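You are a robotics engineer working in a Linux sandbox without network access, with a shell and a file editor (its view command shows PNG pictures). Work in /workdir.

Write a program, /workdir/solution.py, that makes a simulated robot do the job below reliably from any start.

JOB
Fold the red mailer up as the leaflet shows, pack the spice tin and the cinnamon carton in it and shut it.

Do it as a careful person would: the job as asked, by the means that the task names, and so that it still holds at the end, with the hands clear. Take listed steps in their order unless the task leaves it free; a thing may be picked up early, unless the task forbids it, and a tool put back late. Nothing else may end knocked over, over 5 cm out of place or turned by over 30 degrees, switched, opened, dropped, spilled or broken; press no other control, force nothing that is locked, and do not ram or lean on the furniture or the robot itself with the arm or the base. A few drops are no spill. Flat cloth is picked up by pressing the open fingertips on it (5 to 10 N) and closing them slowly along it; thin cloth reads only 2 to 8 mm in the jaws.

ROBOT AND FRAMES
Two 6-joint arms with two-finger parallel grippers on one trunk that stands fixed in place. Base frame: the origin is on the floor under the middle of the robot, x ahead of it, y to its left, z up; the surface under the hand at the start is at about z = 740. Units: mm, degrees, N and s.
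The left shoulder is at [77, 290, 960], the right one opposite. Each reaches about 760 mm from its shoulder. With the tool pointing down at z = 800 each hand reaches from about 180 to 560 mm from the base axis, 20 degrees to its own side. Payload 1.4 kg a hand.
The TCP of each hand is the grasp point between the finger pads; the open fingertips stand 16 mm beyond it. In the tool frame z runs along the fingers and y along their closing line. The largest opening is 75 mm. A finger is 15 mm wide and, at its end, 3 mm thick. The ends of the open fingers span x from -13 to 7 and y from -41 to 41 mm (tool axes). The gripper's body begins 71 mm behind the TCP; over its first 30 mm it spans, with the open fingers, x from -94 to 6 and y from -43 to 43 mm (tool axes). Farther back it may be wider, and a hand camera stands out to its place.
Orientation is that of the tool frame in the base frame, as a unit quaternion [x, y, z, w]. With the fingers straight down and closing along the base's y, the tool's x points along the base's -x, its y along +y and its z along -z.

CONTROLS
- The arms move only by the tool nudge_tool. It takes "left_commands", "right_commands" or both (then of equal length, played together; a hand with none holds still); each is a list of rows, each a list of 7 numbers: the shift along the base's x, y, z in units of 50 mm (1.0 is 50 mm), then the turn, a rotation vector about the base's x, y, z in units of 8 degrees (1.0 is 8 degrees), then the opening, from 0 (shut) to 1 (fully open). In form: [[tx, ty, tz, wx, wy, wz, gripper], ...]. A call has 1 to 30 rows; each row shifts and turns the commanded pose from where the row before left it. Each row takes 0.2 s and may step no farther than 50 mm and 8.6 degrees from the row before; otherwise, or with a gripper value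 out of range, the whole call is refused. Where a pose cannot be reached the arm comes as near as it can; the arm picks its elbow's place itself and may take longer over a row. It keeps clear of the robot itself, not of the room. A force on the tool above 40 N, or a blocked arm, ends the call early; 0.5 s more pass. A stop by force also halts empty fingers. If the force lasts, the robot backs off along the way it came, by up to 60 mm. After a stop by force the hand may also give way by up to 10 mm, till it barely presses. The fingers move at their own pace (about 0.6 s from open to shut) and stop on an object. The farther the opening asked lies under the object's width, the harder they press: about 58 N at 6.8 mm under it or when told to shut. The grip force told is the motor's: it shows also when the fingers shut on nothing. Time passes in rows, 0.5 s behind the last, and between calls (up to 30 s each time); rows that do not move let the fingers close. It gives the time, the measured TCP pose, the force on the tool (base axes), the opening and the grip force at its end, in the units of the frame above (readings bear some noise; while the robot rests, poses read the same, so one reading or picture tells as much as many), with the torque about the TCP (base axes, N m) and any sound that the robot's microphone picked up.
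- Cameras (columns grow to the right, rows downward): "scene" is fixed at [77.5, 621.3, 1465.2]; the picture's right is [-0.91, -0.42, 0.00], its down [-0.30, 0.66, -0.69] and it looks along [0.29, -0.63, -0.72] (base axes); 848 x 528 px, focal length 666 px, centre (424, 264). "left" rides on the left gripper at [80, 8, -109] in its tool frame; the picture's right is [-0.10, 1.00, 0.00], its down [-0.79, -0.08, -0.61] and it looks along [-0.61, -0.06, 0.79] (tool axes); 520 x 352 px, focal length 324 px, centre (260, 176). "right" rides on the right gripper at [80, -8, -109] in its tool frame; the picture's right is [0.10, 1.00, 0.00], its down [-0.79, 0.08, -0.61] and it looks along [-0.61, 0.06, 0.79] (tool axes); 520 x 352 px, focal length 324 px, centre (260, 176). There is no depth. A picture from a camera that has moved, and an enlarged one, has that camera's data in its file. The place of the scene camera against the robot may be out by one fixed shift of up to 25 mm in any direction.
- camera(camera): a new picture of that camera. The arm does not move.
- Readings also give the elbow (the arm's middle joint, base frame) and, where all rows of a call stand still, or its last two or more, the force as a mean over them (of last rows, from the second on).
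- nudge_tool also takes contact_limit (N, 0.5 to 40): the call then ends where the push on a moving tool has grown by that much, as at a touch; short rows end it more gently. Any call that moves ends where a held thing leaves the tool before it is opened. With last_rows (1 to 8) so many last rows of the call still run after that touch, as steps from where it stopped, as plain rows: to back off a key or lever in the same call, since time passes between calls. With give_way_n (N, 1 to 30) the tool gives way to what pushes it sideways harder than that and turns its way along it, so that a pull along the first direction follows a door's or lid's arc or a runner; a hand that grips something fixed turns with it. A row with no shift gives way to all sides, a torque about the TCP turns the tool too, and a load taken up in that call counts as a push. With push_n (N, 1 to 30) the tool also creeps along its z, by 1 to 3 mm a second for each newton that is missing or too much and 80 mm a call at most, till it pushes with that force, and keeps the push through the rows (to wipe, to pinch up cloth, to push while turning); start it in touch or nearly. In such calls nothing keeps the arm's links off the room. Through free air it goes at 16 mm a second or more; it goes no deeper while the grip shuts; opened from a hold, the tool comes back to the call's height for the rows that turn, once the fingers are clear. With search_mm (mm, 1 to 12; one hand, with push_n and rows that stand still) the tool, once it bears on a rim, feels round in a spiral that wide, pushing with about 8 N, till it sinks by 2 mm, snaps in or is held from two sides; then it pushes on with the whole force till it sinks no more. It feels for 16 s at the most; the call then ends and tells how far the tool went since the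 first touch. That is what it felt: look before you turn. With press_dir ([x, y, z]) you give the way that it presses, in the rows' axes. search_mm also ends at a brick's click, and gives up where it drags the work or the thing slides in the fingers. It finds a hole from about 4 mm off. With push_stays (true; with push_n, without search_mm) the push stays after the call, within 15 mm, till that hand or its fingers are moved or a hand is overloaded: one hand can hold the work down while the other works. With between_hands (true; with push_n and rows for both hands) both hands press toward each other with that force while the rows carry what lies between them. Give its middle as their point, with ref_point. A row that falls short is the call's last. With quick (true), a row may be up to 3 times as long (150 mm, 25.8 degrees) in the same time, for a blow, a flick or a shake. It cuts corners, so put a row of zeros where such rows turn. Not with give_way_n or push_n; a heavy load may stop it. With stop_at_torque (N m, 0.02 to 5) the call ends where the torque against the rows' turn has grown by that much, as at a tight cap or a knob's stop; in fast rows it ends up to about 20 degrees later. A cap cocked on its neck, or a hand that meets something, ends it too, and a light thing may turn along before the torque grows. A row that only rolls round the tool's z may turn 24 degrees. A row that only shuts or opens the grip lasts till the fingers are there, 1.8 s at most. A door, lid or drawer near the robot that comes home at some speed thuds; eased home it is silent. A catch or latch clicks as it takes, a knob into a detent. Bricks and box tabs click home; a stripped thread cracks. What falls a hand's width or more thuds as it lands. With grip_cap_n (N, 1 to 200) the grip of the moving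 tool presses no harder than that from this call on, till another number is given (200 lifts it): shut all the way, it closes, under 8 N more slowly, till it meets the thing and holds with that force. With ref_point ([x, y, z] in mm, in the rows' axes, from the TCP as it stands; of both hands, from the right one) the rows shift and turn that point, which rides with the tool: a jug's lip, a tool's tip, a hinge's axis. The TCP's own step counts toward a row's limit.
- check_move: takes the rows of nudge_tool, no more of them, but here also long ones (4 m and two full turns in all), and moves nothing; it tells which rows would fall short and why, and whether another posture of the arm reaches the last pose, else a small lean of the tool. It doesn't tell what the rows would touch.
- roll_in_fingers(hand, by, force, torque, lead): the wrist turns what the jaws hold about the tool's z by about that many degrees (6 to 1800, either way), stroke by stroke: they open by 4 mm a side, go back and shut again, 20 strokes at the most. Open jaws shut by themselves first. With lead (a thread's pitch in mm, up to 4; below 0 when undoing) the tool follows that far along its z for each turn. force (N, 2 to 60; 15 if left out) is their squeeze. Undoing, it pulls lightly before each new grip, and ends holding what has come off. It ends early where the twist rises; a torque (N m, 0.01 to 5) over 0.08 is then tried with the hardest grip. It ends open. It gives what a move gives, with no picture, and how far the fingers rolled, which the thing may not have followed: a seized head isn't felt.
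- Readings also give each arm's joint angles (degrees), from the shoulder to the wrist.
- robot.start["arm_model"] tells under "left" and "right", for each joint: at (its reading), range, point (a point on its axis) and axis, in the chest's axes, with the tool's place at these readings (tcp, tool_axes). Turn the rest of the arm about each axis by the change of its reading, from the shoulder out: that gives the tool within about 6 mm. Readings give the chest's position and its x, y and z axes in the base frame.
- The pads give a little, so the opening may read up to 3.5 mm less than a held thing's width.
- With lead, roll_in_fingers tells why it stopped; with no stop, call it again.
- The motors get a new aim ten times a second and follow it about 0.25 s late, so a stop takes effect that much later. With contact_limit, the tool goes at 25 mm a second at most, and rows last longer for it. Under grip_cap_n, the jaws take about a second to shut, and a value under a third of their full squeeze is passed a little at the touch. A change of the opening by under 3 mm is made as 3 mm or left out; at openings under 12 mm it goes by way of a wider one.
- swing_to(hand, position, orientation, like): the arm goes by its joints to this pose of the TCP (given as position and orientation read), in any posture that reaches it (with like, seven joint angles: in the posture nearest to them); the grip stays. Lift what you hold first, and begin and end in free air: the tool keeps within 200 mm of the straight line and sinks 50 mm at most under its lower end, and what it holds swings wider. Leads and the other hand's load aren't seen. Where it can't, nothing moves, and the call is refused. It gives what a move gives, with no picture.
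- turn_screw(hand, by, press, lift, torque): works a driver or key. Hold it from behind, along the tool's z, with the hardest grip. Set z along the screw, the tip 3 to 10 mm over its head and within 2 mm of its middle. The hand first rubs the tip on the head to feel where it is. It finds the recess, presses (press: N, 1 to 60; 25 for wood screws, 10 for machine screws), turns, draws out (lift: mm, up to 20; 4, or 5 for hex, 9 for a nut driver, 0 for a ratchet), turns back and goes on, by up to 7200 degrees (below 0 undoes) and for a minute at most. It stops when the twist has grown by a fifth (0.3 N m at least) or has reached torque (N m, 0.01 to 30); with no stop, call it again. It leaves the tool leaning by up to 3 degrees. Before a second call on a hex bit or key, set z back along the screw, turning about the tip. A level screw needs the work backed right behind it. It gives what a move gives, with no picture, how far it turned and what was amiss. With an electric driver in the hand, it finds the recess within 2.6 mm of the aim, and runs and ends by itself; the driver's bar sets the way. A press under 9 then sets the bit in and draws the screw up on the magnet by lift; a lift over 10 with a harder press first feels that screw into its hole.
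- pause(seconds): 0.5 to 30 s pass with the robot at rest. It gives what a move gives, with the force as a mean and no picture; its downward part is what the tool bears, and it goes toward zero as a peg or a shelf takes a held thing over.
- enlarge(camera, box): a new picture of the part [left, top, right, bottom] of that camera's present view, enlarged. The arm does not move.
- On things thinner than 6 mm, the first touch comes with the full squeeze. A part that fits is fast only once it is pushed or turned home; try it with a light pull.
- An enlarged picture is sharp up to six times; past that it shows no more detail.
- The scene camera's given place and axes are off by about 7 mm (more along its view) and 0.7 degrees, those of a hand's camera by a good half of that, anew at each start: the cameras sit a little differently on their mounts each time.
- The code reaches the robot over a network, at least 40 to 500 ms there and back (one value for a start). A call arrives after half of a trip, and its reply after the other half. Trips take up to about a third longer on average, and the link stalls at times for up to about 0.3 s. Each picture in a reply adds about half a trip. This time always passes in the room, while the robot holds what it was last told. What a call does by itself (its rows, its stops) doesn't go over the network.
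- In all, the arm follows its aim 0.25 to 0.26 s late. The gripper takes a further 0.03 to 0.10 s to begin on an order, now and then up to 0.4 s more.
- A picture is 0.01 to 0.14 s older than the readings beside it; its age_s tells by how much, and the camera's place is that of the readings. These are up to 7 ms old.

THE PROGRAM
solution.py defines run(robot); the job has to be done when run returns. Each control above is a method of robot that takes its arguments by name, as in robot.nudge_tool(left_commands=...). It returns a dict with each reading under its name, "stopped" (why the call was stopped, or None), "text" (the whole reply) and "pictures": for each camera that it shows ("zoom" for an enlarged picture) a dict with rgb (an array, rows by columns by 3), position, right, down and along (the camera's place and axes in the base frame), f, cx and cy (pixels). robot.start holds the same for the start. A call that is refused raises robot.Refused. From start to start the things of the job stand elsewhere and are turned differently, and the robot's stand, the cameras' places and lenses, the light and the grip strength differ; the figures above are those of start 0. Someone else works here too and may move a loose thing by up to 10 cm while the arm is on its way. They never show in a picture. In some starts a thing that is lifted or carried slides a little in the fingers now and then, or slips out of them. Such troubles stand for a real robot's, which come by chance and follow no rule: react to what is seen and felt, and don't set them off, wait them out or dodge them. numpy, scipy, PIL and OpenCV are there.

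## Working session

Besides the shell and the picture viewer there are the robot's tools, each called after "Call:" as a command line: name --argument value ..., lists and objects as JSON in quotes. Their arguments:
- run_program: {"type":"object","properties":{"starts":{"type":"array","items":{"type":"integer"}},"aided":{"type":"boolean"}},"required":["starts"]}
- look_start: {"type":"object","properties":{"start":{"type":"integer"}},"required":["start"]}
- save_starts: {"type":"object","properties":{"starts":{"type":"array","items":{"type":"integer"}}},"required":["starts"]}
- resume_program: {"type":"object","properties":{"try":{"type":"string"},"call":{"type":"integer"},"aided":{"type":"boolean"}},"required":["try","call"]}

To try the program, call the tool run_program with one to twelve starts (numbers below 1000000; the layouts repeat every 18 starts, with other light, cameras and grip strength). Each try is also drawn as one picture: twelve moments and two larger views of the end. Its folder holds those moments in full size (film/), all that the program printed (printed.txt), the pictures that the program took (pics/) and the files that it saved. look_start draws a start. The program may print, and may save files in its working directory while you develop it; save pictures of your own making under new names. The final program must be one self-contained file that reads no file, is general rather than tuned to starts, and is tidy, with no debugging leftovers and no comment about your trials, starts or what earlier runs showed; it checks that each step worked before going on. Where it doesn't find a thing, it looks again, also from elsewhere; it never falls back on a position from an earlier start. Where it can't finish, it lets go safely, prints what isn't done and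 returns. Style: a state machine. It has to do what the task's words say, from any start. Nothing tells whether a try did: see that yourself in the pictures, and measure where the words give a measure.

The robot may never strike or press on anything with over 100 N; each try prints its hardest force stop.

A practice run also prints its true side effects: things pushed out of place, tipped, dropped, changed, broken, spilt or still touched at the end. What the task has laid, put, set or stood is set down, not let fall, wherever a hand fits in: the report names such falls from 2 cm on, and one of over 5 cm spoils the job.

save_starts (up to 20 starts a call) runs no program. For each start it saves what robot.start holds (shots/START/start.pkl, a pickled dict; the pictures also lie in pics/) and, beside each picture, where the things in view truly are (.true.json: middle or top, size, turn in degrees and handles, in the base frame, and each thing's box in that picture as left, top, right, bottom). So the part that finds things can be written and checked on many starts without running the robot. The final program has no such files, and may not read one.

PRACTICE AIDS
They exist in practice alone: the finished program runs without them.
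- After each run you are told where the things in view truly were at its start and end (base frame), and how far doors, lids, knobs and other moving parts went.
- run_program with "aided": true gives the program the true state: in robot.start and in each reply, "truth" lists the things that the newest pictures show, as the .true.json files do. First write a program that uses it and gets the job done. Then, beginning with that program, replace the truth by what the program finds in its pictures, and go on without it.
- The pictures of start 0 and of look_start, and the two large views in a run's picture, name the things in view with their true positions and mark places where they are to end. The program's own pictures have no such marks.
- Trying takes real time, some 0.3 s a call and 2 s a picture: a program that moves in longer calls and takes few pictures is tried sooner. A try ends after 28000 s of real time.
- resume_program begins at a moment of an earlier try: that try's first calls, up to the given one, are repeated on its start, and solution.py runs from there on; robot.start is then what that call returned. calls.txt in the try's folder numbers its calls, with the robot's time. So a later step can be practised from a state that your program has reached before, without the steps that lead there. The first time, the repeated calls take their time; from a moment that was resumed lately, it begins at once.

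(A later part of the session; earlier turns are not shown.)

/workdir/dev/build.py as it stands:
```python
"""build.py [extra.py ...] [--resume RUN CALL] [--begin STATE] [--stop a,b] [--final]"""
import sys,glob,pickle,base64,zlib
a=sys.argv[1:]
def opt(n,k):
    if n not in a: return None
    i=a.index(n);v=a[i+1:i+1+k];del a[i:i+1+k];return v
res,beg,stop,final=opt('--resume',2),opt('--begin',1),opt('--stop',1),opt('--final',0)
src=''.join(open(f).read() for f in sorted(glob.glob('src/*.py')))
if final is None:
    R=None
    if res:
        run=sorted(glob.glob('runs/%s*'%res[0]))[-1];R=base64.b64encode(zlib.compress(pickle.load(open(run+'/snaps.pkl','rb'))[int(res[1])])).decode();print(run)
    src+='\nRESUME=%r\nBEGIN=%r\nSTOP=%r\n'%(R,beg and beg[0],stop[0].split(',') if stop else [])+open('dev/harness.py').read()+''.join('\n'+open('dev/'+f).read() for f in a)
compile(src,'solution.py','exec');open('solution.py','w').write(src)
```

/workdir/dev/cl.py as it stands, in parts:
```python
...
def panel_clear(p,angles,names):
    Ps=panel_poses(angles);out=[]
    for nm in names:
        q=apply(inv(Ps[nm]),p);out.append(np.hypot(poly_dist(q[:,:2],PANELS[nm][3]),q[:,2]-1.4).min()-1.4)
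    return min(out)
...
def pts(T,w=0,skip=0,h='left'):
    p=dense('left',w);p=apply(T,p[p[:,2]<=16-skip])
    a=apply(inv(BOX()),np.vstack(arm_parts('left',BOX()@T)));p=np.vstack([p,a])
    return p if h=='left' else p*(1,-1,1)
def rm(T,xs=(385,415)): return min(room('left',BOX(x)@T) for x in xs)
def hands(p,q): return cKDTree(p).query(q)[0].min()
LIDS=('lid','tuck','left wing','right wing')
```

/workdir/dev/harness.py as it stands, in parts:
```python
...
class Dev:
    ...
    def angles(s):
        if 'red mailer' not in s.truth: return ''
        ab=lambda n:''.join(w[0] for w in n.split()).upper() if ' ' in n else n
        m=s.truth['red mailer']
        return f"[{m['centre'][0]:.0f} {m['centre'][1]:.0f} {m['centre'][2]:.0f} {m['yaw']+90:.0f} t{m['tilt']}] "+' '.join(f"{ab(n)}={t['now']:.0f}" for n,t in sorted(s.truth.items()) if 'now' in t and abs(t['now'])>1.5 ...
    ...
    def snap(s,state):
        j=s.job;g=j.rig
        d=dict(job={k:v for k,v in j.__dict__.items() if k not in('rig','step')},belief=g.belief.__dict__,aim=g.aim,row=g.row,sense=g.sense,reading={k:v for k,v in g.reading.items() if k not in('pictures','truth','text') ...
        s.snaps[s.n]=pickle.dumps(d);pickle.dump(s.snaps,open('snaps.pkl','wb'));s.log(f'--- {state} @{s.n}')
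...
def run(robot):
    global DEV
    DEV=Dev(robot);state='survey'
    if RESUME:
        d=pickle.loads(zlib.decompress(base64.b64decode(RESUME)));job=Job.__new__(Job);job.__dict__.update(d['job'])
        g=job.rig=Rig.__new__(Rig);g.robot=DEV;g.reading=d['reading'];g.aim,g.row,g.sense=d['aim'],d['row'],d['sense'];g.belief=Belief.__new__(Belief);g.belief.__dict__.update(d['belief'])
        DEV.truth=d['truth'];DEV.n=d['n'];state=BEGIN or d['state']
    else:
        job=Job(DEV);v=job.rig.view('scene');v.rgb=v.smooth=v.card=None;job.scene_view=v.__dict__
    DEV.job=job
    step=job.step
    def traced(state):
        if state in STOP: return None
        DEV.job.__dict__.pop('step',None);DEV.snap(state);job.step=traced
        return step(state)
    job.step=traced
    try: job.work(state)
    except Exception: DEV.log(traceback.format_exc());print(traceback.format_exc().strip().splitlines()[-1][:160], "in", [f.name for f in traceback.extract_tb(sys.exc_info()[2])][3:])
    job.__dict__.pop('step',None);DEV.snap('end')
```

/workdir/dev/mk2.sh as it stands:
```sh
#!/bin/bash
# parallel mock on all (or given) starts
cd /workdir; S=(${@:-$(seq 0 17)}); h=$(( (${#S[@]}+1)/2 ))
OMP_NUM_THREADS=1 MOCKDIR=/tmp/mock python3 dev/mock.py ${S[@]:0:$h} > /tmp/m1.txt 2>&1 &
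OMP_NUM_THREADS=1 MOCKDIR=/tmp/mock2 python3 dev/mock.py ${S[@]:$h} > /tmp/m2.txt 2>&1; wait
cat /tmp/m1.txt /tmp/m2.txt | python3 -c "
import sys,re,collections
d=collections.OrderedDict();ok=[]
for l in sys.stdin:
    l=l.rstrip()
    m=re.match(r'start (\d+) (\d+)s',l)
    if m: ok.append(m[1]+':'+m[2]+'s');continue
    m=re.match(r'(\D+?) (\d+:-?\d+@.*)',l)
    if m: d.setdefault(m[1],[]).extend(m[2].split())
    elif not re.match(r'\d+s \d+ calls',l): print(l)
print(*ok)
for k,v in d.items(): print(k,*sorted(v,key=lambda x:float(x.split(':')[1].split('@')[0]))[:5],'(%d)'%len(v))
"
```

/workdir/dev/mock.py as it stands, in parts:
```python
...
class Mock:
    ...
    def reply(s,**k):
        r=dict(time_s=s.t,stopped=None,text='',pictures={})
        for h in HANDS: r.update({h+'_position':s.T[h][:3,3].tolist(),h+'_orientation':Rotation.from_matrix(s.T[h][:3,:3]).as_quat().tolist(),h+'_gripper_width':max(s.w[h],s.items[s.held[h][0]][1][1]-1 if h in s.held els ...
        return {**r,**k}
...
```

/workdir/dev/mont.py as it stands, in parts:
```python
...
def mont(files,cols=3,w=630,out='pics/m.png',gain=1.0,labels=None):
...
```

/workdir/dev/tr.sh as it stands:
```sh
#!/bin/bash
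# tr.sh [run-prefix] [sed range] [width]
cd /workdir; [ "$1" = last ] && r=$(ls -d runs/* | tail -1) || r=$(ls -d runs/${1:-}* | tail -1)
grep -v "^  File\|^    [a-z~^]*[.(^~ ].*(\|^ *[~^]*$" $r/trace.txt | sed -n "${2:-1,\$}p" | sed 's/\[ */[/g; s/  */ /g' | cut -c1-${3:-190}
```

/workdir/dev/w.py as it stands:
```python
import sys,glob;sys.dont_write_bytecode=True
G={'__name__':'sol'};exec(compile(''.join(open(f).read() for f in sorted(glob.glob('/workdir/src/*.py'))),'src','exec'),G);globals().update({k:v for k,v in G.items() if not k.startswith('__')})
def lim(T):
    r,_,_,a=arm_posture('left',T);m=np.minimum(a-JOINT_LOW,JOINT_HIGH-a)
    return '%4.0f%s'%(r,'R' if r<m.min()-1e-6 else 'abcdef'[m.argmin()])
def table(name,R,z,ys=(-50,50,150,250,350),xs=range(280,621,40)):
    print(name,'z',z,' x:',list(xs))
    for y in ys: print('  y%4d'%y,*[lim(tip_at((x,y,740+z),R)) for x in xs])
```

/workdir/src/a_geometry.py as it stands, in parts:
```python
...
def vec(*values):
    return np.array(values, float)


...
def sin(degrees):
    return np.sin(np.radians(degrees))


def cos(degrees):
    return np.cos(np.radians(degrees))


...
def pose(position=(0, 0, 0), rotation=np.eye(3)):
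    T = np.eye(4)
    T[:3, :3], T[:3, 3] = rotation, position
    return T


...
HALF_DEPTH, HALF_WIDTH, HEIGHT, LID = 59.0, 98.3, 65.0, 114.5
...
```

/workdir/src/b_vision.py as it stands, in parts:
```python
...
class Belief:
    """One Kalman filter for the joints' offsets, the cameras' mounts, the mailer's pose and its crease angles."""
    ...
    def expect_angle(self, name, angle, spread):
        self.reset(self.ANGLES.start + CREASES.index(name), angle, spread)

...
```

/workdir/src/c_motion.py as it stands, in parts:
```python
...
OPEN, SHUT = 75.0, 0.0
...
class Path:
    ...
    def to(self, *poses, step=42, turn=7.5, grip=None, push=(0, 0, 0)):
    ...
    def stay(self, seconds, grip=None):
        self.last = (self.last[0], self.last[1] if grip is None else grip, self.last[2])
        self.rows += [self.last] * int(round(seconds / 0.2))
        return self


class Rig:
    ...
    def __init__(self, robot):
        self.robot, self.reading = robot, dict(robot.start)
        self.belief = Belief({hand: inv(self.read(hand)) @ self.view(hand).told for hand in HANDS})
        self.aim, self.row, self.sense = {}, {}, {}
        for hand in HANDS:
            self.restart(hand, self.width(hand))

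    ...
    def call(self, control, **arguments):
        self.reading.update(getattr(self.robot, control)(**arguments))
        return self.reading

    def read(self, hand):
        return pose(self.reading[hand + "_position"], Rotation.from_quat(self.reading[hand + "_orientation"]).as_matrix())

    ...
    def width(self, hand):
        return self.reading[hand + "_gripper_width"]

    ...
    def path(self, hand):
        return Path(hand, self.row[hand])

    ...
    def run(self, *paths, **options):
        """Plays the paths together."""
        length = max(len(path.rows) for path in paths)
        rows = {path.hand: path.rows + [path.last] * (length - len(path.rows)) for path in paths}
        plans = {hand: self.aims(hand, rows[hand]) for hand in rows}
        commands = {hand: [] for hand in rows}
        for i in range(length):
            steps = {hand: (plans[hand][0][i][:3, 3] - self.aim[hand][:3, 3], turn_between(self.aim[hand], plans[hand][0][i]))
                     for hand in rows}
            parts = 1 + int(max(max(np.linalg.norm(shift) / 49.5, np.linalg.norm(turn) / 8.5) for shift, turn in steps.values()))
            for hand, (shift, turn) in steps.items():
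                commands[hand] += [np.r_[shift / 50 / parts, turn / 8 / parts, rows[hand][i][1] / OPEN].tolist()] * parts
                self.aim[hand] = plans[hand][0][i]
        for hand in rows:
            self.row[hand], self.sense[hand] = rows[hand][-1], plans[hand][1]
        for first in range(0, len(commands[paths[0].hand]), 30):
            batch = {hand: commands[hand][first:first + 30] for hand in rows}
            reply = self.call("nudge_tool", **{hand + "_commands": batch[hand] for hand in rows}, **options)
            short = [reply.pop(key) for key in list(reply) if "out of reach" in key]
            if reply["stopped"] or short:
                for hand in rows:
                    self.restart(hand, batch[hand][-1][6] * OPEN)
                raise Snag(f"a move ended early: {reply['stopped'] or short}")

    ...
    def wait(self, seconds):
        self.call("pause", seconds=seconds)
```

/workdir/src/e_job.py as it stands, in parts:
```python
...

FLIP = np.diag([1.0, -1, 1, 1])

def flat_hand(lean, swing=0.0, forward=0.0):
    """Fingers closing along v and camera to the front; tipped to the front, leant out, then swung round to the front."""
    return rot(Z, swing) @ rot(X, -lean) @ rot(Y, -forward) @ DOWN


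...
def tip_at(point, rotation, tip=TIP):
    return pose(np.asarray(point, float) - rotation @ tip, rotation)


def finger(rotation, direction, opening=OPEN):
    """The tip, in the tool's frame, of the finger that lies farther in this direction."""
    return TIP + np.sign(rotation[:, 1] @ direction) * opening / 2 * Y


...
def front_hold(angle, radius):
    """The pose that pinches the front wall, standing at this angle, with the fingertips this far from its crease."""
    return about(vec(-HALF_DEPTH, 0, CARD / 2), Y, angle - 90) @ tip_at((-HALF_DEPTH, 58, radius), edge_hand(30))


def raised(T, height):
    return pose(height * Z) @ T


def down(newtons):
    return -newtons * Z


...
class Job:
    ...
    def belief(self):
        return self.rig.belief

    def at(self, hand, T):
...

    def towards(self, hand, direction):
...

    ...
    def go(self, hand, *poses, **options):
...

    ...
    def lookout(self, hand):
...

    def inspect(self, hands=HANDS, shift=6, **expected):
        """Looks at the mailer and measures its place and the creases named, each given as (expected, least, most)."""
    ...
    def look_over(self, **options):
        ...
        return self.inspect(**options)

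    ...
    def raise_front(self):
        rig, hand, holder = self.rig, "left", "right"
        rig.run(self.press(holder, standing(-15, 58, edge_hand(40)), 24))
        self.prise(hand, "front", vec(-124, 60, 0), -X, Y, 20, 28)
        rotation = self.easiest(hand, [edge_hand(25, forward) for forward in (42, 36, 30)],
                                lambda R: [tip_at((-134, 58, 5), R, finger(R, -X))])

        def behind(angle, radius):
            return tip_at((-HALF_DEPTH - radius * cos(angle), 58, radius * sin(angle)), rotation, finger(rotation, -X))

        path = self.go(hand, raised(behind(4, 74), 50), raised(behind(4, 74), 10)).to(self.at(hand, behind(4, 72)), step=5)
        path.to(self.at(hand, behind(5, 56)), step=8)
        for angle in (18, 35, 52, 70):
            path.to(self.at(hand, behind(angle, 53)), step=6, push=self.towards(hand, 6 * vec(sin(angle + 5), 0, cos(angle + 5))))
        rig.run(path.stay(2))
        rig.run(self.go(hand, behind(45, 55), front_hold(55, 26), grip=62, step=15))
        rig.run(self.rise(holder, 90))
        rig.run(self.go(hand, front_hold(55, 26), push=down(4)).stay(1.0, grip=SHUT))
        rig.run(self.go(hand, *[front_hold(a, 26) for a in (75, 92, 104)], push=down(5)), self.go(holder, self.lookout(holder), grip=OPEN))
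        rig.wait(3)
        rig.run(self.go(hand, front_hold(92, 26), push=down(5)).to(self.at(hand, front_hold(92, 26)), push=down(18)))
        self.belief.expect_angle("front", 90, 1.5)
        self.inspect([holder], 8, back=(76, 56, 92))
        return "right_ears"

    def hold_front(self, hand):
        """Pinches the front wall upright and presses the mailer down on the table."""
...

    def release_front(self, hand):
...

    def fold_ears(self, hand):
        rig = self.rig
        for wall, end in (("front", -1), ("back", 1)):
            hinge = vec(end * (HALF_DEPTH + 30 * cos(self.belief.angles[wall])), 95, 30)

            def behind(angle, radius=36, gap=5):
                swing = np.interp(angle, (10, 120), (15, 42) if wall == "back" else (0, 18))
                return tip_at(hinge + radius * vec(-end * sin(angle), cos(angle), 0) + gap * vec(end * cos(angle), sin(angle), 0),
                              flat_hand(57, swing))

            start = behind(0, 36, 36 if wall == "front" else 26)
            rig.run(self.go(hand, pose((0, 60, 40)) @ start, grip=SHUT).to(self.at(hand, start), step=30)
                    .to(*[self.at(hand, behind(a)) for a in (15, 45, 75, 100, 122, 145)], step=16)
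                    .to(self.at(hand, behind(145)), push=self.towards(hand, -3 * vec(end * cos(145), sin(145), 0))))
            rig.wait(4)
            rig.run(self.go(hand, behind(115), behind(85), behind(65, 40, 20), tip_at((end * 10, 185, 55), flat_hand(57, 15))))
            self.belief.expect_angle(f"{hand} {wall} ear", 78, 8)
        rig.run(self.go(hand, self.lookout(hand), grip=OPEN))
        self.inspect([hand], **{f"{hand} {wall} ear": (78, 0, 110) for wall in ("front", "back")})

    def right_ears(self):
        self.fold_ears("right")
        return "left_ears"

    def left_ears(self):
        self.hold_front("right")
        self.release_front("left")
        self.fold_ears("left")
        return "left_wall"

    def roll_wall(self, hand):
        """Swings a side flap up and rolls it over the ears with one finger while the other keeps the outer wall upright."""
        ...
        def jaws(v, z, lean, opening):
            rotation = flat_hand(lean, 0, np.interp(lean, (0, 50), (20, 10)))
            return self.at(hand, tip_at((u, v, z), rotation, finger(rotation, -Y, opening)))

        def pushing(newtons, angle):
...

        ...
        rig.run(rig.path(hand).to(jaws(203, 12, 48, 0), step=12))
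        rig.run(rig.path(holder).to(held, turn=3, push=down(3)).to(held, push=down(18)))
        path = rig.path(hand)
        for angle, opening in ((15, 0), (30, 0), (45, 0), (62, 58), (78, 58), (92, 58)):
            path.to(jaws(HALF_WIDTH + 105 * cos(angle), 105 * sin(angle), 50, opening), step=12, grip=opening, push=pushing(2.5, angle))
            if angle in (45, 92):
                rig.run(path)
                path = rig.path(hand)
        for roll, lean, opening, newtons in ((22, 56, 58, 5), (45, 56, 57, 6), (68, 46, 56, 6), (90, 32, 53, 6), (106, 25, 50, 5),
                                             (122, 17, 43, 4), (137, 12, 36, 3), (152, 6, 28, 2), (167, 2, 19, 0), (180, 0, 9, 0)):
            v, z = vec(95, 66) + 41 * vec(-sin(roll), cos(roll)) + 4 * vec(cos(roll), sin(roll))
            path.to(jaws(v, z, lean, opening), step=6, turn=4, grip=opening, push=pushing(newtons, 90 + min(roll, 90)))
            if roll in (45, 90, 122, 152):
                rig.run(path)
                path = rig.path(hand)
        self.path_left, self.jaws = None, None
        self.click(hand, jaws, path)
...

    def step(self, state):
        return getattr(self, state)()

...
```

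```bash
cd /workdir; dev/tr.sh 023_start0 '1,62' 200; dev/tr.sh 027 '1,$' 200
```

```text
--- survey @0
 1 1.1 survey l:[337 139 243] lag[1 1 1] F[-5 1 -3] w75 r:[337 -139 244] lag[1 -1 0] F[-2 -2 -2] w75 [329 -13 741 10 t0] 
 2 0.0 camera left 
 3 0.0 camera right 
 4 0.0 camera scene 
 fit 0.99/159 [327.9 -17.2 7.7] 
 fit 1.00/159 [333.2 -16.9 9. ] 
 fit 0.81/231 [333. -16.8 9.3] 
--- prise_wing @4
 5 7.9 prise_wing l:[-10 133 150] lag[0 -3 0] F[3 -2 1] w75 r:[-11 -129 150] lag[1 -1 0] F[1 1 0] w75 [329 -13 741 10 t0] 
 6 11.5 prise l:[191 113 65] lag[3 -1 -1] F[1 0 2] w75 [329 -13 741 10 t0] 
 7 0.0 camera left 
 fit 0.95/55 [333.7 -16.9 9.4] 
 8 13.0 prise l:[192 112 16] lag[2 0 -1] F[0 0 2] w75 [329 -13 741 10 t0] 
 9 17.7 try_run l:[190 104 12] lag[6 1 3] F[-6 6 12] w46 [330 -10 742 10 t0] LLW=6
 10 19.4 try_run l:[190 118 13] lag[6 -7 -2] F[4 -3 7] w74 [330 -10 742 10 t0] LLW=6
 11 23.9 try_run l:[190 107 14] lag[6 -4 3] F[0 -1 11] w46 [330 -11 742 10 t0] LLW=8
 12 25.6 try_run l:[196 123 15] lag[0 -12 -3] F[4 -2 7] w75 [330 -11 742 10 t0] LLW=8
 13 27.4 prise l:[194 110 64] lag[-1 2 0] F[4 -3 -2] w75 [330 -12 742 10 t0] LLW=8
 14 0.0 camera left 
 fit 0.78/46 [334.2 -16.4 9.4] lw=8
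--- raise_back @14
 15 31.0 raise_back l:[191 134 44] lag[1 0 1] F[-1 -1 2] w75 r:[-24 -52 6] lag[0 0 -1] F[-2 -1 17] w0 [330 -12 741 10 t0] LLW=8
 16 33.9 raise_back l:[193 85 33] lag[-1 -5 4] F[1 2 -1] w75 [331 -12 741 9 t0] LLW=21
 17 36.3 raise_back l:[174 73 81] lag[-5 -10 16] F[6 1 -3] w75 [332 -12 741 9 t0] BW=15 LLW=37 lid=7
 18 40.3 raise_back l:[49 73 151] lag[-16 -10 7] F[4 3 -1] w75 [332 -12 741 9 t0] BW=82 LLW=29 lid=7
 19 42.8 raise_back l:[159 149 100] lag[1 -1 8] F[2 0 -2] w75 [332 -12 741 9 t0] BW=36 LLW=16
 20 44.9 raise_back l:[89 191 148] lag[1 -1 2] F[2 0 0] w75 r:[-25 -51 63] lag[1 0 1] F[2 -1 -1] w0 [332 -12 741 9 t0] BW=36 LLW=16
 21 48.9 look_over l:[-50 140 149] lag[0 0 1] F[0 2 -1] w75 r:[-50 -140 147] lag[0 0 3] F[0 1 -2] w75 [332 -12 741 9 t0] BW=36 LLW=16
 22 0.0 camera left 
 23 0.0 camera right 
 fit 0.93/119 [331.4 -22.2 8.1] b=35 l=2
 fit 0.83/140 [331.5 -18.3 8.5] b=35 l=2
--- crease_back @23
 24 54.6 crease_back l:[163 172 30] lag[1 3 2] F[-5 0 2] w0 r:[-10 -181 4] lag[2 2 1] F[-2 -1 20] w75 [332 -12 742 9 t0] BW=36 LLW=16
 25 59.1 crease_back l:[-10 60 59] lag[-10 5 -8] F[1 2 6] w0 [329 -12 742 10 t0] BW=138 LBE=-3 LLW=24 lid=9 RBE=-4 RLW=-7
 26 64.9 pause [329 -12 742 10 t0] BW=140 LBE=-7 LLW=24 lid=7 RBE=-7 RLW=-7
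 27 67.8 crease_back l:[116 179 115] lag[0 1 3] F[-2 0 -1] w0 [329 -12 742 10 t0] BW=140 LLW=24 RLW=-7
 28 70.2 crease_back l:[60 209 130] lag[0 1 0] F[1 -1 0] w0 r:[-6 -176 67] lag[-2 -3 -1] F[0 -1 -3] w75 [329 -12 742 10 t0] BW=78 LLW=24 RLW=-7
 29 73.9 look_over l:[-50 140 150] lag[0 0 0] F[4 -3 0] w75 r:[-50 -140 149] lag[0 0 1] F[1 1 -1] w75 [329 -12 742 10 t0] BW=78 LLW=24 RLW=-7
 30 0.0 camera left 
 31 0.0 camera right 
 fit 0.87/113 [327.2 -19.1 9.3] b=78 l=3 lw=24
 fit 0.91/159 [327.1 -17. 9.5] b=78 l=2 lw=25
--- centre @31
 32 77.8 centre l:[68 153 170] lag[1 -3 0] F[-3 1 0] w75 r:[-50 -199 170] lag[0 -1 0] F[1 0 -1] w75 [329 -12 742 10 t0] BW=78 LLW=24 RLW=-7
 33 81.0 centre l:[77 108 130] lag[0 -1 -1] F[0 0 2] w2 [329 -12 742 9 t0] BW=78 LLW=20 lid=2 RLW=-7
 34 83.8 centre l:[77 108 145] lag[0 -1 2] F[-3 -1 -1] w2 r:[-49 -199 168] lag[-1 -1 2] F[-2 -2 -2] w75 [389 5 750 0 t4] BW=76 LLW=20 RLW=-7
 35 85.5 centre l:[78 107 131] lag[-1 0 -2] F[2 -1 3] w2 [390 4 742 -1 t0] BW=80 LLW=20 RLW=-7
 36 88.1 centre l:[11 180 170] lag[-2 0 0] F[6 1 1] w74 [390 4 741 -1 t0] BW=80 LLW=20 RLW=-7
 37 90.0 look_over l:[-49 139 150] lag[-1 1 0] F[-4 4 -1] w74 r:[-53 -138 151] lag[3 -2 -1] F[-2 -2 -1] w75 [390 4 741 -1 t0] BW=80 LLW=20 RLW=-7
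 38 0.0 camera left 
 39 0.0 camera right 
 fit 0.95/136 [387.3 -2. -0.7] b=78 lw=21
 fit 0.93/120 [388. -0.9 -0.7] b=78 lw=22
--- raise_front @39
 40 94.5 raise_front r:[23 -76 5] lag[2 -1 0] F[-1 -1 14] w0 [391 5 741 -1 t0] BW=78 LLW=20 RLW=-7
 41 96.1 prise l:[-92 62 67] lag[-1 0 -3] F[-2 2 1] w74 [391 5 741 -1 t0] BW=78 LLW=20 RLW=-7
 42 0.0 camera left 
 fit 0.93/79 [388.4 -5.2 -0.7] b=78 lw=22
 43 97.6 prise l:[-92 61 17] lag[-1 1 -3] F[1 -1 2] w74 [391 5 741 -1 t0] BW=78 LLW=20 RLW=-7
 44 101.8 try_run l:[-87 61 17] lag[0 0 -2] F[-6 1 11] w64 [390 5 741 0 t0] BW=78 FW=23 LLW=20 RLW=-7
--- raise_front @39
 40 94.7 raise_front r:[-19 -57 3] lag[4 2 2] F[-3 -3 26] w0 [390 5 741 -1 t0] BW=78 LLW=20 RLW=-7
 41 96.3 prise l:[-93 55 68] lag[0 1 -4] F[0 1 1] w74 [390 5 741 -1 t0] BW=78 LLW=20 RLW=-7
 42 0.0 camera left 
 fit 0.95/79 [388.3 -3.6 -0.7] b=78 lw=22
 43 97.8 prise l:[-92 56 17] lag[-1 1 -3] F[0 1 1] w74 [390 5 741 -1 t0] BW=78 LLW=20 RLW=-7
 44 102.0 try_run l:[-86 57 17] lag[0 0 -1] F[-4 1 12] w64 [390 5 741 -1 t0] BW=78 FW=22 LLW=20 RLW=-7
 45 103.9 try_run l:[-94 57 13] lag[2 0 -3] F[3 -2 6] w75 [390 5 741 -1 t0] BW=78 FW=5 LLW=20 RLW=-7
 46 108.2 try_run l:[-84 57 21] lag[0 0 -2] F[-2 0 11] w61 [391 5 741 -1 t0] BW=78 FW=34 LLW=20 RLW=-7
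 47 109.9 try_run l:[-95 56 16] lag[3 1 -3] F[2 -2 8] w74 [391 5 741 -1 t0] BW=78 FW=11 LLW=20 RLW=-7
 48 111.8 prise l:[-92 56 64] lag[-1 1 1] F[2 -1 -1] w75 [391 5 741 -1 t0] BW=78 FW=11 LLW=20 RLW=-7
 49 0.0 camera left 
 fit 0.95/77 [388.2 -4.4 -0.7] f=12 b=78 lw=22
 50 119.0 raise_front l:[-43 65 69] lag[-2 -7 0] F[-4 0 -3] w75 [396 6 741 -3 t0] BW=77 FW=63 LLW=20 RLW=-7
 51 120.6 raise_front l:[-43 65 69] lag[-2 -7 0] F[-4 0 -4] w75 [396 6 741 -3 t0] BW=77 FW=63 LLW=20 RLW=-7
 52 122.3 raise_front l:[-74 59 21] lag[1 -1 1] F[0 1 3] w62 [397 6 741 -4 t0] BW=77 FW=33 LLW=20 RLW=-7
 53 124.9 raise_front r:[-14 -52 95] lag[-1 0 1] F[1 1 -3] w0 [397 6 741 -4 t0] BW=77 FW=33 LLW=20 RLW=-7
 54 127.2 raise_front l:[-70 57 23] lag[-3 1 -1] F[-1 0 3] w2 [399 4 742 0 t0] BW=76 FW=53 LLW=20 RLW=-7
 55 129.6 raise_front l:[-41 55 30] lag[-12 3 -5] F[-3 1 8] w2 r:[-40 -174 165] lag[0 -1 0] F[-1 -1 -1] w75 [402 1 742 -1 t0] BW=75 FW=100 LLW=20 RLW=-7
 56 133.3 pause [402 1 742 -1 t0] BW=75 FW=101 LLW=20 RLW=-7
 57 135.3 raise_front l:[-49 56 29] lag[-9 2 -3] F[1 0 19] w2 [402 1 742 -1 t0] BW=75 FW=89 LLW=20 RLW=-7
 58 0.0 camera right 
 fit 0.76/94 [396. -4.7 0.6] f=99 b=72 lw=22
--- right_ears @58
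 59 142.2 fold_ears r:[-34 -70 26] lag[6 1 4] F[1 -2 -1] w0 [403 1 742 0 t0] BW=75 FW=89 LLW=20 RFE=146 RLW=-7
 60 146.9 pause [403 1 742 -1 t0] BW=75 FW=89 LLW=20 RFE=146 RLW=-7
 61 148.8 fold_ears r:[-9 -190 64] lag[-1 0 1] F[-4 1 0] w0 [403 1 742 -1 t0] BW=75 FW=89 LLW=20 RFE=84 RLW=-7
 62 153.0 fold_ears r:[50 -67 37] lag[-8 -2 -7] F[0 -1 0] w0 [403 1 741 -1 t0] BW=60 FW=89 LLW=20 RBE=144 RFE=84 RLW=-7
 63 157.7 pause [403 1 741 -1 t0] BW=60 FW=89 LLW=20 RBE=144 RFE=84 RLW=-7
 64 159.9 fold_ears r:[10 -191 66] lag[0 1 -1] F[-3 2 0] w0 [403 1 742 -1 t0] BW=60 FW=89 LLW=20 RBE=84 RFE=84 RLW=-7
 65 163.5 fold_ears r:[-38 -175 163] lag[-2 0 2] F[6 2 0] w75 [403 1 742 -1 t0] BW=60 FW=89 LLW=20 RBE=84 RFE=84 RLW=-7
 66 0.0 camera right 
 fit 0.44/59 [393.5 -9.7 2.1] f=98 b=72 lw=22 rfe=76 rbe=44
--- left_ears @66
 67 169.4 hold_front r:[-54 -60 24] lag[-4 2 2] F[0 -1 20] w2 [404 2 742 1 t0] BW=60 FW=90 LLW=20 RBE=83 RFE=80 RLW=-7
 68 172.4 release_front l:[-57 67 103] lag[-3 -1 3] F[-1 1 -3] w40 [404 2 741 1 t0] BW=60 FW=90 LLW=20 RBE=83 RFE=79 RLW=-7
 69 178.6 fold_ears l:[-37 66 28] lag[8 3 2] F[5 0 -2] w0 [404 2 741 1 t0] BW=60 FW=90 LFE=172 LLW=20 RBE=83 RFE=79 RLW=-7
 70 183.3 pause [404 2 741 1 t0] BW=61 FW=90 LFE=172 LLW=20 RBE=83 RFE=79 RLW=-7
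 71 185.1 fold_ears l:[-7 190 62] lag[-3 0 3] F[-1 -1 -1] w0 [404 2 741 1 t0] BW=61 FW=90 LFE=100 LLW=20 RBE=83 RFE=78 RLW=-7
 72 189.3 fold_ears l:[54 67 38] lag[-11 2 -8] F[1 1 0] w0 [404 2 741 1 t0] BW=58 FW=90 LFE=100 LLW=20 RBE=83 RFE=77 RLW=-7
 73 194.1 pause [404 2 741 1 t0] BW=58 FW=90 LFE=100 LLW=20 RBE=83 RFE=77 RLW=-7
 74 196.2 fold_ears l:[11 189 66] lag[-1 1 -1] F[-1 -1 0] w0 [404 2 741 1 t0] BW=58 FW=90 LFE=100 LLW=20 RBE=83 RFE=77 RLW=-7
 75 199.8 fold_ears l:[-40 175 165] lag[0 0 0] F[4 -1 0] w74 [404 2 741 1 t0] BW=58 FW=90 LFE=100 LLW=20 RBE=83 RFE=77 RLW=-7
 76 0.0 camera left 
 fit 0.71/70 [401.2 -4.6 0.6] f=98 b=72 lfe=76 lw=22 rfe=76 rbe=44
--- left_wall @76
 77 204.8 roll_wall l:[-22 245 13] lag[0 -1 -1] F[0 0 3] w0 r:[-60 -72 31] lag[-4 2 1] F[2 2 1] w2 [400 1 757 2 t9] BW=58 FW=90 LFE=100 LLW=20 RBE=83 RFE=77 RLW=-7 ROW=9
 78 206.3 roll_wall l:[-22 207 11] lag[0 -4 1] F[1 2 1] w0 [400 1 757 2 t9] BW=59 FW=90 LFE=100 LLW=20 RBE=83 RFE=77 RLW=-7 ROW=9
 79 208.8 roll_wall r:[-62 -68 24] lag[-3 4 2] F[-3 -5 19] w2 [400 1 741 2 t0] BW=59 FW=91 LBE=-4 LFE=100 LIW=8 LLW=20 LOW=12 LWT=8 RBE=83 RFE=76 RLW=-7
 80 211.1 roll_wall l:[-20 170 76] lag[-2 2 -2] F[3 3 -1] w0 [400 1 741 2 t0] BW=59 FW=91 LBE=-6 LFE=100 LIW=7 LLW=20 LOW=42 LWT=9 RBE=83 RFE=76 RLW=-7
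 81 213.3 roll_wall l:[-25 110 84] lag[3 3 -2] F[2 2 -1] w58 [400 1 741 2 t0] BW=59 FW=91 LBE=-3 LFE=100 LIW=6 LLW=20 LOW=90 LWT=7 RBE=83 RFE=76 RLW=-7
 82 215.3 roll_wall l:[-24 83 73] lag[2 2 2] F[1 4 4] w58 [400 1 741 2 t0] BW=56 FW=91 LBE=-3 LFE=100 LIW=13 LLW=20 LOW=91 LWT=34 RBE=83 RFE=76 RLW=-7
 83 217.6 roll_wall l:[-26 81 46] lag[4 -4 10] F[2 1 -2] w53 [400 1 741 2 t0] BW=56 FW=91 LBE=-2 LFE=102 LIW=9 LLW=20 LOW=91 LWT=93 RBE=83 RFE=76 RLW=-7
 84 219.3 roll_wall l:[-25 81 40] lag[3 -2 2] F[-3 3 4] w43 [400 1 741 2 t0] BW=56 FW=91 LBE=-2 LFE=100 LIW=24 LLW=20 LOW=91 LWT=99 RBE=83 RFE=76 RLW=-7
 85 221.6 roll_wall l:[-24 87 32] lag[2 -1 -2] F[2 0 3] w26 [401 1 741 2 t0] BW=56 FW=91 LBE=-2 LFE=95 LIW=54 LLW=20 LOW=90 LWT=99 RBE=83 RFE=76 RLW=-7
 86 223.9 roll_wall l:[-24 90 32] lag[2 6 -7] F[-1 6 6] w20 [401 1 742 2 t0] BW=56 FW=91 LBE=-2 LFE=92 LIW=62 LLW=20 LOW=90 LWT=98 RBE=83 RFE=76 RLW=-7
 87 226.1 left_wall l:[-25 93 117] lag[3 3 -2] F[2 -1 -2] w40 [401 1 741 2 t0] BW=56 FW=91 LBE=-4 LFE=91 LIW=32 LLW=20 LOW=59 LWT=57 RBE=83 RFE=76 RLW=-7
--- end @87
```

```bash
cd /workdir; python3 -c "
import sys;sys.path.insert(0,'dev')
from mont import mont
mont(['runs/027_start0/fit_058_right.jpg','runs/028_start0/fit_066_right.jpg','runs/028_start0/fit_076_left.jpg','runs/027_start0/fit_049_left.jpg'],2,780,gain=1.3)"
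```

```text
(no output)
```

View /workdir/pics/m.png

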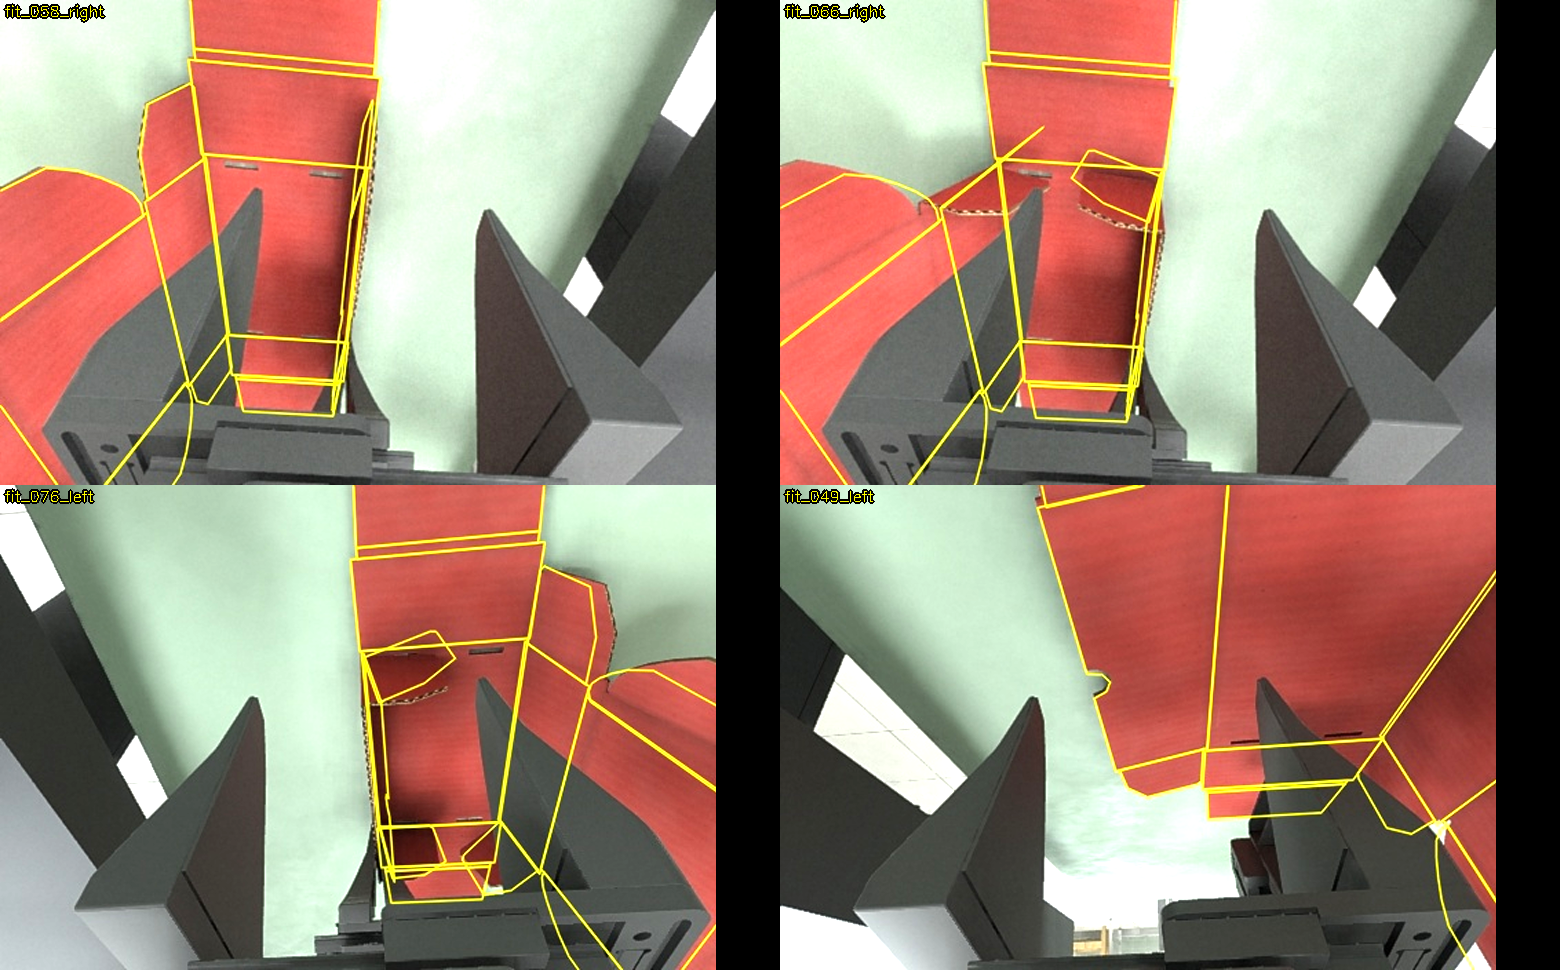

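```bash
cd /workdir; cat dev/hand.py; python3 - <<'EOF'
import json
for c in('scene',):
    for t in json.load(open(f'shots/0/pics/000_{c}.true.json'))['things']:
        if not t['name'].startswith('red mailer ') or 'inside' in t['name']: print(t)
EOF
```

```text
from scipy.spatial import cKDTree
FSEC=[(16,-5,6,2.5),(0,-18,6,4.5),(-14,-29,6,7),(-36,-48,6,14),(-46,-62,6,18),(-54,-92,6,23),(-71,-92,6,23)]
def boxpts(x,y,z): return np.array([[a,b,c] for a in x for b in y for c in z],float)
def cyl(c,r,z,n=10): return np.array([[c[0]+r*np.cos(t),c[1]+r*np.sin(t),k] for t in np.arange(n)*2*np.pi/n for k in z])
def hand_parts(h,w):
    P=[]
    for sg in(1,-1):
        for a,b in zip(FSEC,FSEC[1:]): P.append(np.vstack([boxpts(s[1:3],[sg*w/2,sg*(w/2+s[3])],[s[0]]) for s in(a,b)]))
    cy=8*SIGN[h];L=np.linspace
    return P+[boxpts(L(-94,6,5),L(-43,43,4),[-71,-101]),cyl([-44,0],30,L(-101,-195,5)),boxpts([70,98],[cy-12,cy+12],[-103,-131]),boxpts(L(-20,80,5),[cy-7,cy+7],[-114,-126])]
_S=np.array([[np.cos(a)*np.cos(b),np.sin(a)*np.cos(b),np.sin(b)] for a in np.arange(8)*np.pi/4 for b in(-.9,0,.9)])
def arm_parts(h,T):
    pts=arm_posture(h,T)[1];L=np.linspace
    return [np.vstack([a+(b-a)*f+r*_S for f in L(0,1,n)]) for a,b,r,n in((pts[4],pts[3],38,3),(pts[3],pts[2],36,7))]
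def hand_points(h,T,w):
    p=np.vstack(hand_parts(h,w));a=np.vstack(arm_parts(h,T))
    return np.vstack([apply(T,p),a]),np.r_[p[:,2]<-30,np.ones(len(a),bool)]
def box_dist(p,c,half):
    d=abs(p-c)-half;return np.linalg.norm(np.maximum(d,0),axis=1)+np.minimum(d.max(1),0)
{'name': 'red mailer', 'centre': [329.0, -13.0, 741.0], 'size': [196.0, 118.0, 3.0], 'yaw': -80.0, 'tilt': 0, 'foot_top_z': [740.0, 743.0], 'box': [389, 209, 500, 317]}
{'name': 'spice tin', 'centre': [394.0, 370.0, 750.0], 'size': [85.0, 52.0, 20.0], 'yaw': -121.0, 'tilt': 0, 'foot_top_z': [740.0, 760.0], 'box': [217, 419, 304, 496]}
{'name': 'red mailer inside', 'top': [333.0, -12.0, 743.0], 'size': [152.0, 91.0], 'yaw': -80.0}
{'name': 'cinnamon carton', 'centre': [460.0, -387.0, 750.0], 'size': [110.0, 44.0, 20.0], 'yaw': -71.0, 'tilt': 0, 'foot_top_z': [740.0, 760.0], 'box': [449, 83, 477, 126]}
```

```bash
cd /workdir; ls pics | head -50; python3 - <<'EOF'
import json,numpy as np
for n in range(18):
    tr={t['name']:t for c in('scene','left','right') for t in json.load(open(f'shots/{n}/pics/000_{c}.true.json'))['things']}
    sc={t['name'] for t in json.load(open(f'shots/{n}/pics/000_scene.true.json'))['things']}
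    f=lambda k:f"{tr[k]['centre'][0]:.0f},{tr[k]['centre'][1]:.0f} y{(tr[k]['yaw']+90)%180-90:.0f} {tr[k]['size']} {'S' if k in sc else '-'}"
    m=tr['red mailer']
    print(n,f"M {m['centre'][0]:.0f},{m['centre'][1]:.0f} h{m['yaw']+90:.0f}",'| T',f('spice tin'),'| C',f('cinnamon carton'))
EOF
```

```text
a.png
all.png
b.png
m.png
m0.png
m1.png
rect.png
0 M 329,-13 h10 | T 394,370 y59 [85.0, 52.0, 20.0] S | C 460,-387 y-71 [110.0, 44.0, 20.0] S
1 M 302,-53 h-16 | T 483,158 y-15 [85.0, 52.0, 20.0] S | C 423,-343 y-88 [110.0, 44.0, 20.0] S
2 M 276,40 h21 | T 394,360 y15 [85.0, 52.0, 20.0] S | C 405,-292 y-73 [110.0, 44.0, 20.0] S
3 M 373,64 h-2 | T 556,281 y55 [85.0, 52.0, 20.0] S | C 507,-249 y-16 [110.0, 44.0, 20.0] S
4 M 432,31 h11 | T 591,270 y-34 [85.0, 52.0, 20.0] S | C 561,-371 y-35 [110.0, 44.0, 20.0] S
5 M 308,69 h-16 | T 349,380 y-50 [85.0, 52.0, 20.0] S | C 338,-305 y39 [110.0, 44.0, 20.0] S
6 M 307,46 h-16 | T 516,295 y-72 [85.0, 52.0, 20.0] S | C 410,-252 y13 [110.0, 44.0, 20.0] S
7 M 309,7 h-20 | T 447,278 y23 [85.0, 52.0, 20.0] S | C 341,-311 y76 [110.0, 44.0, 20.0] S
8 M 352,-23 h35 | T 304,250 y-39 [85.0, 52.0, 20.0] S | C 360,-345 y-44 [110.0, 44.0, 20.0] S
9 M 291,43 h-7 | T 266,325 y-16 [85.0, 52.0, 20.0] S | C 524,-256 y71 [110.0, 44.0, 20.0] S
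10 M 279,-103 h32 | T 295,206 y-59 [85.0, 52.0, 20.0] S | C 358,-394 y-52 [110.0, 44.0, 20.0] S
11 M 355,101 h-9 | T 597,328 y-63 [85.0, 52.0, 20.0] S | C 456,-301 y80 [110.0, 44.0, 20.0] S
12 M 424,91 h18 | T 533,431 y7 [85.0, 52.0, 20.0] S | C 651,-188 y-6 [110.0, 44.0, 20.0] S
13 M 464,43 h-12 | T 569,368 y35 [85.0, 52.0, 20.0] S | C 623,-241 y-68 [110.0, 44.0, 20.0] S
14 M 305,-51 h-20 | T 480,305 y-11 [85.0, 52.0, 20.0] S | C 300,-414 y-62 [110.0, 44.0, 20.0] S
15 M 335,3 h-20 | T 456,318 y62 [85.0, 52.0, 20.0] S | C 412,-337 y-42 [110.0, 44.0, 20.0] S
16 M 279,127 h34 | T 430,529 y-48 [85.0, 52.0, 20.0] S | C 241,-218 y13 [110.0, 44.0, 20.0] S
17 M 380,-160 h-4 | T 325,228 y-57 [85.0, 52.0, 20.0] S | C 441,-566 y-82 [110.0, 44.0, 20.0] S
```

```bash
cd /workdir; python3 - <<'EOF'
import re
p='src/c_motion.py';s=open(p).read()
s=s.replace('''        self.aim, self.row, self.sense = {}, {}, {}
''','''        self.aim, self.row, self.sense, self.clicks = {}, {}, {}, 0
''')
s=s.replace('''        self.reading.update(getattr(self.robot, control)(**arguments))
        return self.reading
''','''        reply = getattr(self.robot, control)(**arguments)
        self.clicks += str(reply.get("heard")).count("click")
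        self.reading.update(reply)
        return reply
''')
s=s.replace('''short = [reply.pop(key) for key in list(reply) if "out of reach" in key]''','''short = [reply[key] for key in reply if "out of reach" in key]''')
open(p,'w').write(s)
p='src/e_job.py';s=open(p).read()
a=s.index("    def fold_ears(self, hand):");b=s.index("    def right_ears(self):")
s=s[:a]+'''    def fold_ears(self, hand):
        """A fingertip bends both ears of one side well past square, and then sets the back wall up again."""
        rig = self.rig
        for wall, end in (("front", -1), ("back", 1)):
            hinge = vec(end * (HALF_DEPTH + 28 * cos(self.belief.angles[wall])), 95, 28)

            def behind(angle, radius=38, gap=5):
                swing = np.interp(angle, (10, 120), (10, 42) if wall == "back" else (0, 18))
                return tip_at(hinge + radius * vec(-end * sin(angle), cos(angle), 0) + gap * vec(end * cos(angle), sin(angle), 0),
                              flat_hand(57, swing))

            start = behind(0, 38, 36)
            rig.run(self.go(hand, pose((0, 60, 30)) @ start, grip=SHUT).to(self.at(hand, start), step=30)
                    .to(*[self.at(hand, behind(a)) for a in (15, 45, 75, 100, 122, 145)], step=16)
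                    .to(self.at(hand, behind(145)), push=self.towards(hand, -3 * vec(end * cos(145), sin(145), 0))))
            rig.wait(HOLD)
            rig.run(self.go(hand, behind(115), behind(85), behind(65, 42, 20), tip_at((end * 10, 185, 50), flat_hand(57, 10))))
            self.belief.expect_angle(f"{hand} {wall} ear", 85, 8)
        self.prop_back(hand)
        rig.run(self.go(hand, self.lookout(hand), grip=OPEN))
        self.inspect([hand], back=(78, 56, 92), **{f"{hand} {wall} ear": (85, 0, 110) for wall in ("front", "back")})

    def prop_back(self, hand):
        def behind(u, v=80):
            return tip_at((u, v, 34), flat_hand(57, 5))

        self.rig.run(self.go(hand, behind(112, 175), behind(112), grip=SHUT)
                     .to(self.at(hand, behind(64)), step=12, push=self.towards(hand, -4 * X)).stay(1.0)
                     .to(self.at(hand, behind(95)), self.at(hand, behind(95, 185)), self.at(hand, raised(behind(30, 205), 40))))

'''+s[b:]
a=s.index("        for roll, lean, opening, newtons in");b=s.index("    def step(self, state):")
s=s[:a]+'''        for roll, lean, opening, newtons in ((22, 56, 58, 4), (45, 56, 59, 5), (68, 46, 59, 5), (90, 32, 57, 4), (106, 25, 53, 4),
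                                             (122, 17, 46, 4), (137, 9, 38, 3), (152, 2, 29, 2), (163, 2, 20, 0), (172, 5, 13, 0)):
            v, z = vec(95, 66) + 44 * vec(-sin(roll), cos(roll)) + 4 * vec(cos(roll), sin(roll))
            path.to(jaws(v, z, lean, opening), step=6, turn=4, grip=opening, push=pushing(newtons, 90 + min(roll, 90)))
            if roll in (45, 90, 122, 152):
                rig.run(path)
                path = rig.path(hand)
        rig.run(path.to(jaws(90, 25, 7, 9), turn=3, grip=SHUT).stay(1.2))
        if rig.width(hand) > 13:
            rig.run(rig.path(hand).to(jaws(90, 27, 13, 9), turn=3).stay(0.8))
        clicks = rig.clicks
        rig.run(rig.path(hand).to(jaws(91, 26, 0, 9), turn=3, push=down(12)), grip_cap_n=32)
        for lean in (-7, -14, -20):
            rig.run(rig.path(hand).to(jaws(91, 26, lean, 9 - 0.4 * lean), turn=3, push=down(12)).stay(0.4))
        rig.run(rig.path(hand).to(jaws(91, 28, -8, 12), turn=3).stay(0.6, grip=36).to(jaws(78, 110, 0, 36), step=30), grip_cap_n=200)
        for name in ("outer", "top", "inner"):
            self.belief.expect_angle(f"{hand} {name}", 90, 0.3)
        for wall in ("front", "back"):
            self.belief.expect_angle(f"{hand} {wall} ear", 90, 0.3)

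    def left_wall(self):
        self.roll_wall("left")
        return "right_wall"

    def right_wall(self):
        self.hold_front("left")
        self.release_front("right")
        self.roll_wall("right")
        self.release_front("left")
        self.look_over(back=(85, 68, 96))
        return None

'''+s[b:]
s=s.replace("self.belief.expect_angle(\"front\", 90, 1.5)","self.belief.expect_angle(\"front\", 90, 0.3)")
s=s.replace("FLIP = np.diag","HOLD = 4\nFLIP = np.diag")
open(p,'w').write(s)
p='dev/harness.py';s=open(p).read()
s=s.replace("sense=g.sense,reading","sense=g.sense,clicks=g.clicks,reading").replace("g.belief=Belief.__new__(Belief)","g.clicks=d.get('clicks',0);g.belief=Belief.__new__(Belief)")
open(p,'w').write(s)
EOF
python3 dev/build.py; dev/mk2.sh 0 4; cat > dev/x4.py <<'EOF'
def exp(self):
    self.belief.expect_angle("front", 90, 0.3)
    self.inspect(['right'], 6, back=(76, 56, 92))
    return 'right_ears'
Job.exp=exp
_r=Job.right_ears
def r2(self):
    global HOLD
    HOLD=25;n=_r(self);HOLD=4;return n
Job.right_ears=r2
EOF
python3 dev/build.py x4.py --resume 027 58 --begin exp
```

```text
0:276s 4:294s
prise_wing/prise/try_run left reach 0:7@11 (1)
centre left lid 0:0@33 4:0@42 (2)
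raise_front/prise hands 0:19@48 4:20@57 (2)
raise_front/prise/try_run hands 0:20@46 4:21@55 (2)
right_ears/fold_ears/prop_back right lid 0:1@65 4:2@74 (2)
left_ears/hold_front hands 0:25@68 4:25@77 (2)
left_ears/release_front hands 0:25@69 4:25@78 (2)
left_ears/fold_ears left lid 4:11@79 0:12@70 (2)
left_ears/fold_ears/prop_back left lid 0:0@76 4:0@85 (2)
left_wall/roll_wall left lid 0:1@86 4:1@95 (2)
right_wall/hold_front hands 0:23@94 4:23@103 (2)
right_wall/release_front hands 0:22@95 4:23@104 (2)
raise_back left spice tin 4:5@25 (1)
runs/027_start0
```

```bash
cd /workdir; cat > dev/a9.py <<'EOF'
exec(open('/workdir/dev/cl.py').read())
A={'back':80,'left wing':22}
for lean,sw,v in((57,5,80),(65,5,86),(65,15,86),(70,10,86)):
    print(lean,sw,v,[ (round(panel_clear(pts(tip_at((u,v,34),flat_hand(lean,sw))),{**A,'back':b},LIDS)),round(rm(tip_at((u,v,34),flat_hand(lean,sw)))),round(pts(tip_at((u,v,34),flat_hand(lean,sw)))[:,2].min())) for u,b in((112,58),(90,58),(64,82))])
for u,fw in((-22,(20,10)),(-22,(24,18)),(-26,(22,16))):
  out=[]
  for roll, lean, opening in ((0,50,58),(22, 56, 58), (45, 56, 59), (68, 46, 59), (90, 32, 57), (106, 25, 53),(122, 17, 46), (137, 9, 38), (152, 2, 29),(180,-20,17),(180,0,36)):
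    v, z = vec(95, 66) + 44 * vec(-sin(roll), cos(roll)) + 4 * vec(cos(roll), sin(roll))
    R=flat_hand(lean, 0, np.interp(lean, (0, 50), fw));T=tip_at((u,v,z),R,finger(R,-Y,opening));p=pts(T,opening)
    out.append((round(panel_clear(p,A,LIDS)),round(rm(T)),round(hands(p,pts(front_hold(92,26),h='right'))),round(panel_clear(p,{'front':90},['front']))))
  print(u,fw,out)
EOF
python3 dev/a9.py
```

```text
57 5 80 [(0, 22, 32), (1, 33, 32), (1, 33, 32)]
65 5 86 [(6, 25, 32), (8, 25, 32), (9, 25, 32)]
65 15 86 [(7, 30, 32), (12, 30, 32), (10, 30, 32)]
70 10 86 [(13, 22, 23), (16, 23, 23), (17, 23, 23)]
-22 (20, 10) [(26, 41, 111, 51), (14, 36, 95, 37), (4, 37, 83, 32), (6, 45, 79, 31), (9, 43, 78, 30), (6, 41, 71, 28), (13, 40, 67, 24), (12, 38, 64, 20), (18, 37, 58, 17), (31, 36, 30, 11), (18, 36, 78, 14)]
-22 (24, 18) [(40, 36, 110, 50), (29, 34, 94, 36), (18, 34, 82, 31), (22, 37, 79, 29), (19, 36, 77, 28), (17, 35, 70, 25), (21, 34, 67, 21), (21, 34, 64, 17), (26, 33, 58, 13), (39, 33, 28, 6), (24, 33, 78, 10)]
-26 (22, 16) [(38, 37, 110, 48), (27, 35, 94, 33), (18, 35, 82, 27), (22, 38, 79, 26), (19, 36, 78, 25), (17, 35, 70, 22), (21, 34, 67, 18), (21, 33, 64, 15), (26, 33, 58, 12), (38, 32, 28, 5), (25, 32, 78, 9)]
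```

```bash
cd /workdir; python3 - <<'EOF'
p='src/e_job.py';s=open(p).read()
s=s.replace("np.interp(lean, (0, 50), (20, 10))","np.interp(lean, (0, 50), (20, 16))")
s=s.replace('''        def behind(u, v=80):
            return tip_at((u, v, 34), flat_hand(57, 5))''','''        def behind(u, v=85):
            return tip_at((u, v, 34), flat_hand(67, 12))''')
open(p,'w').write(s)
EOF
python3 dev/build.py x4.py --resume 027 58 --begin exp
```

```text
runs/027_start0
```

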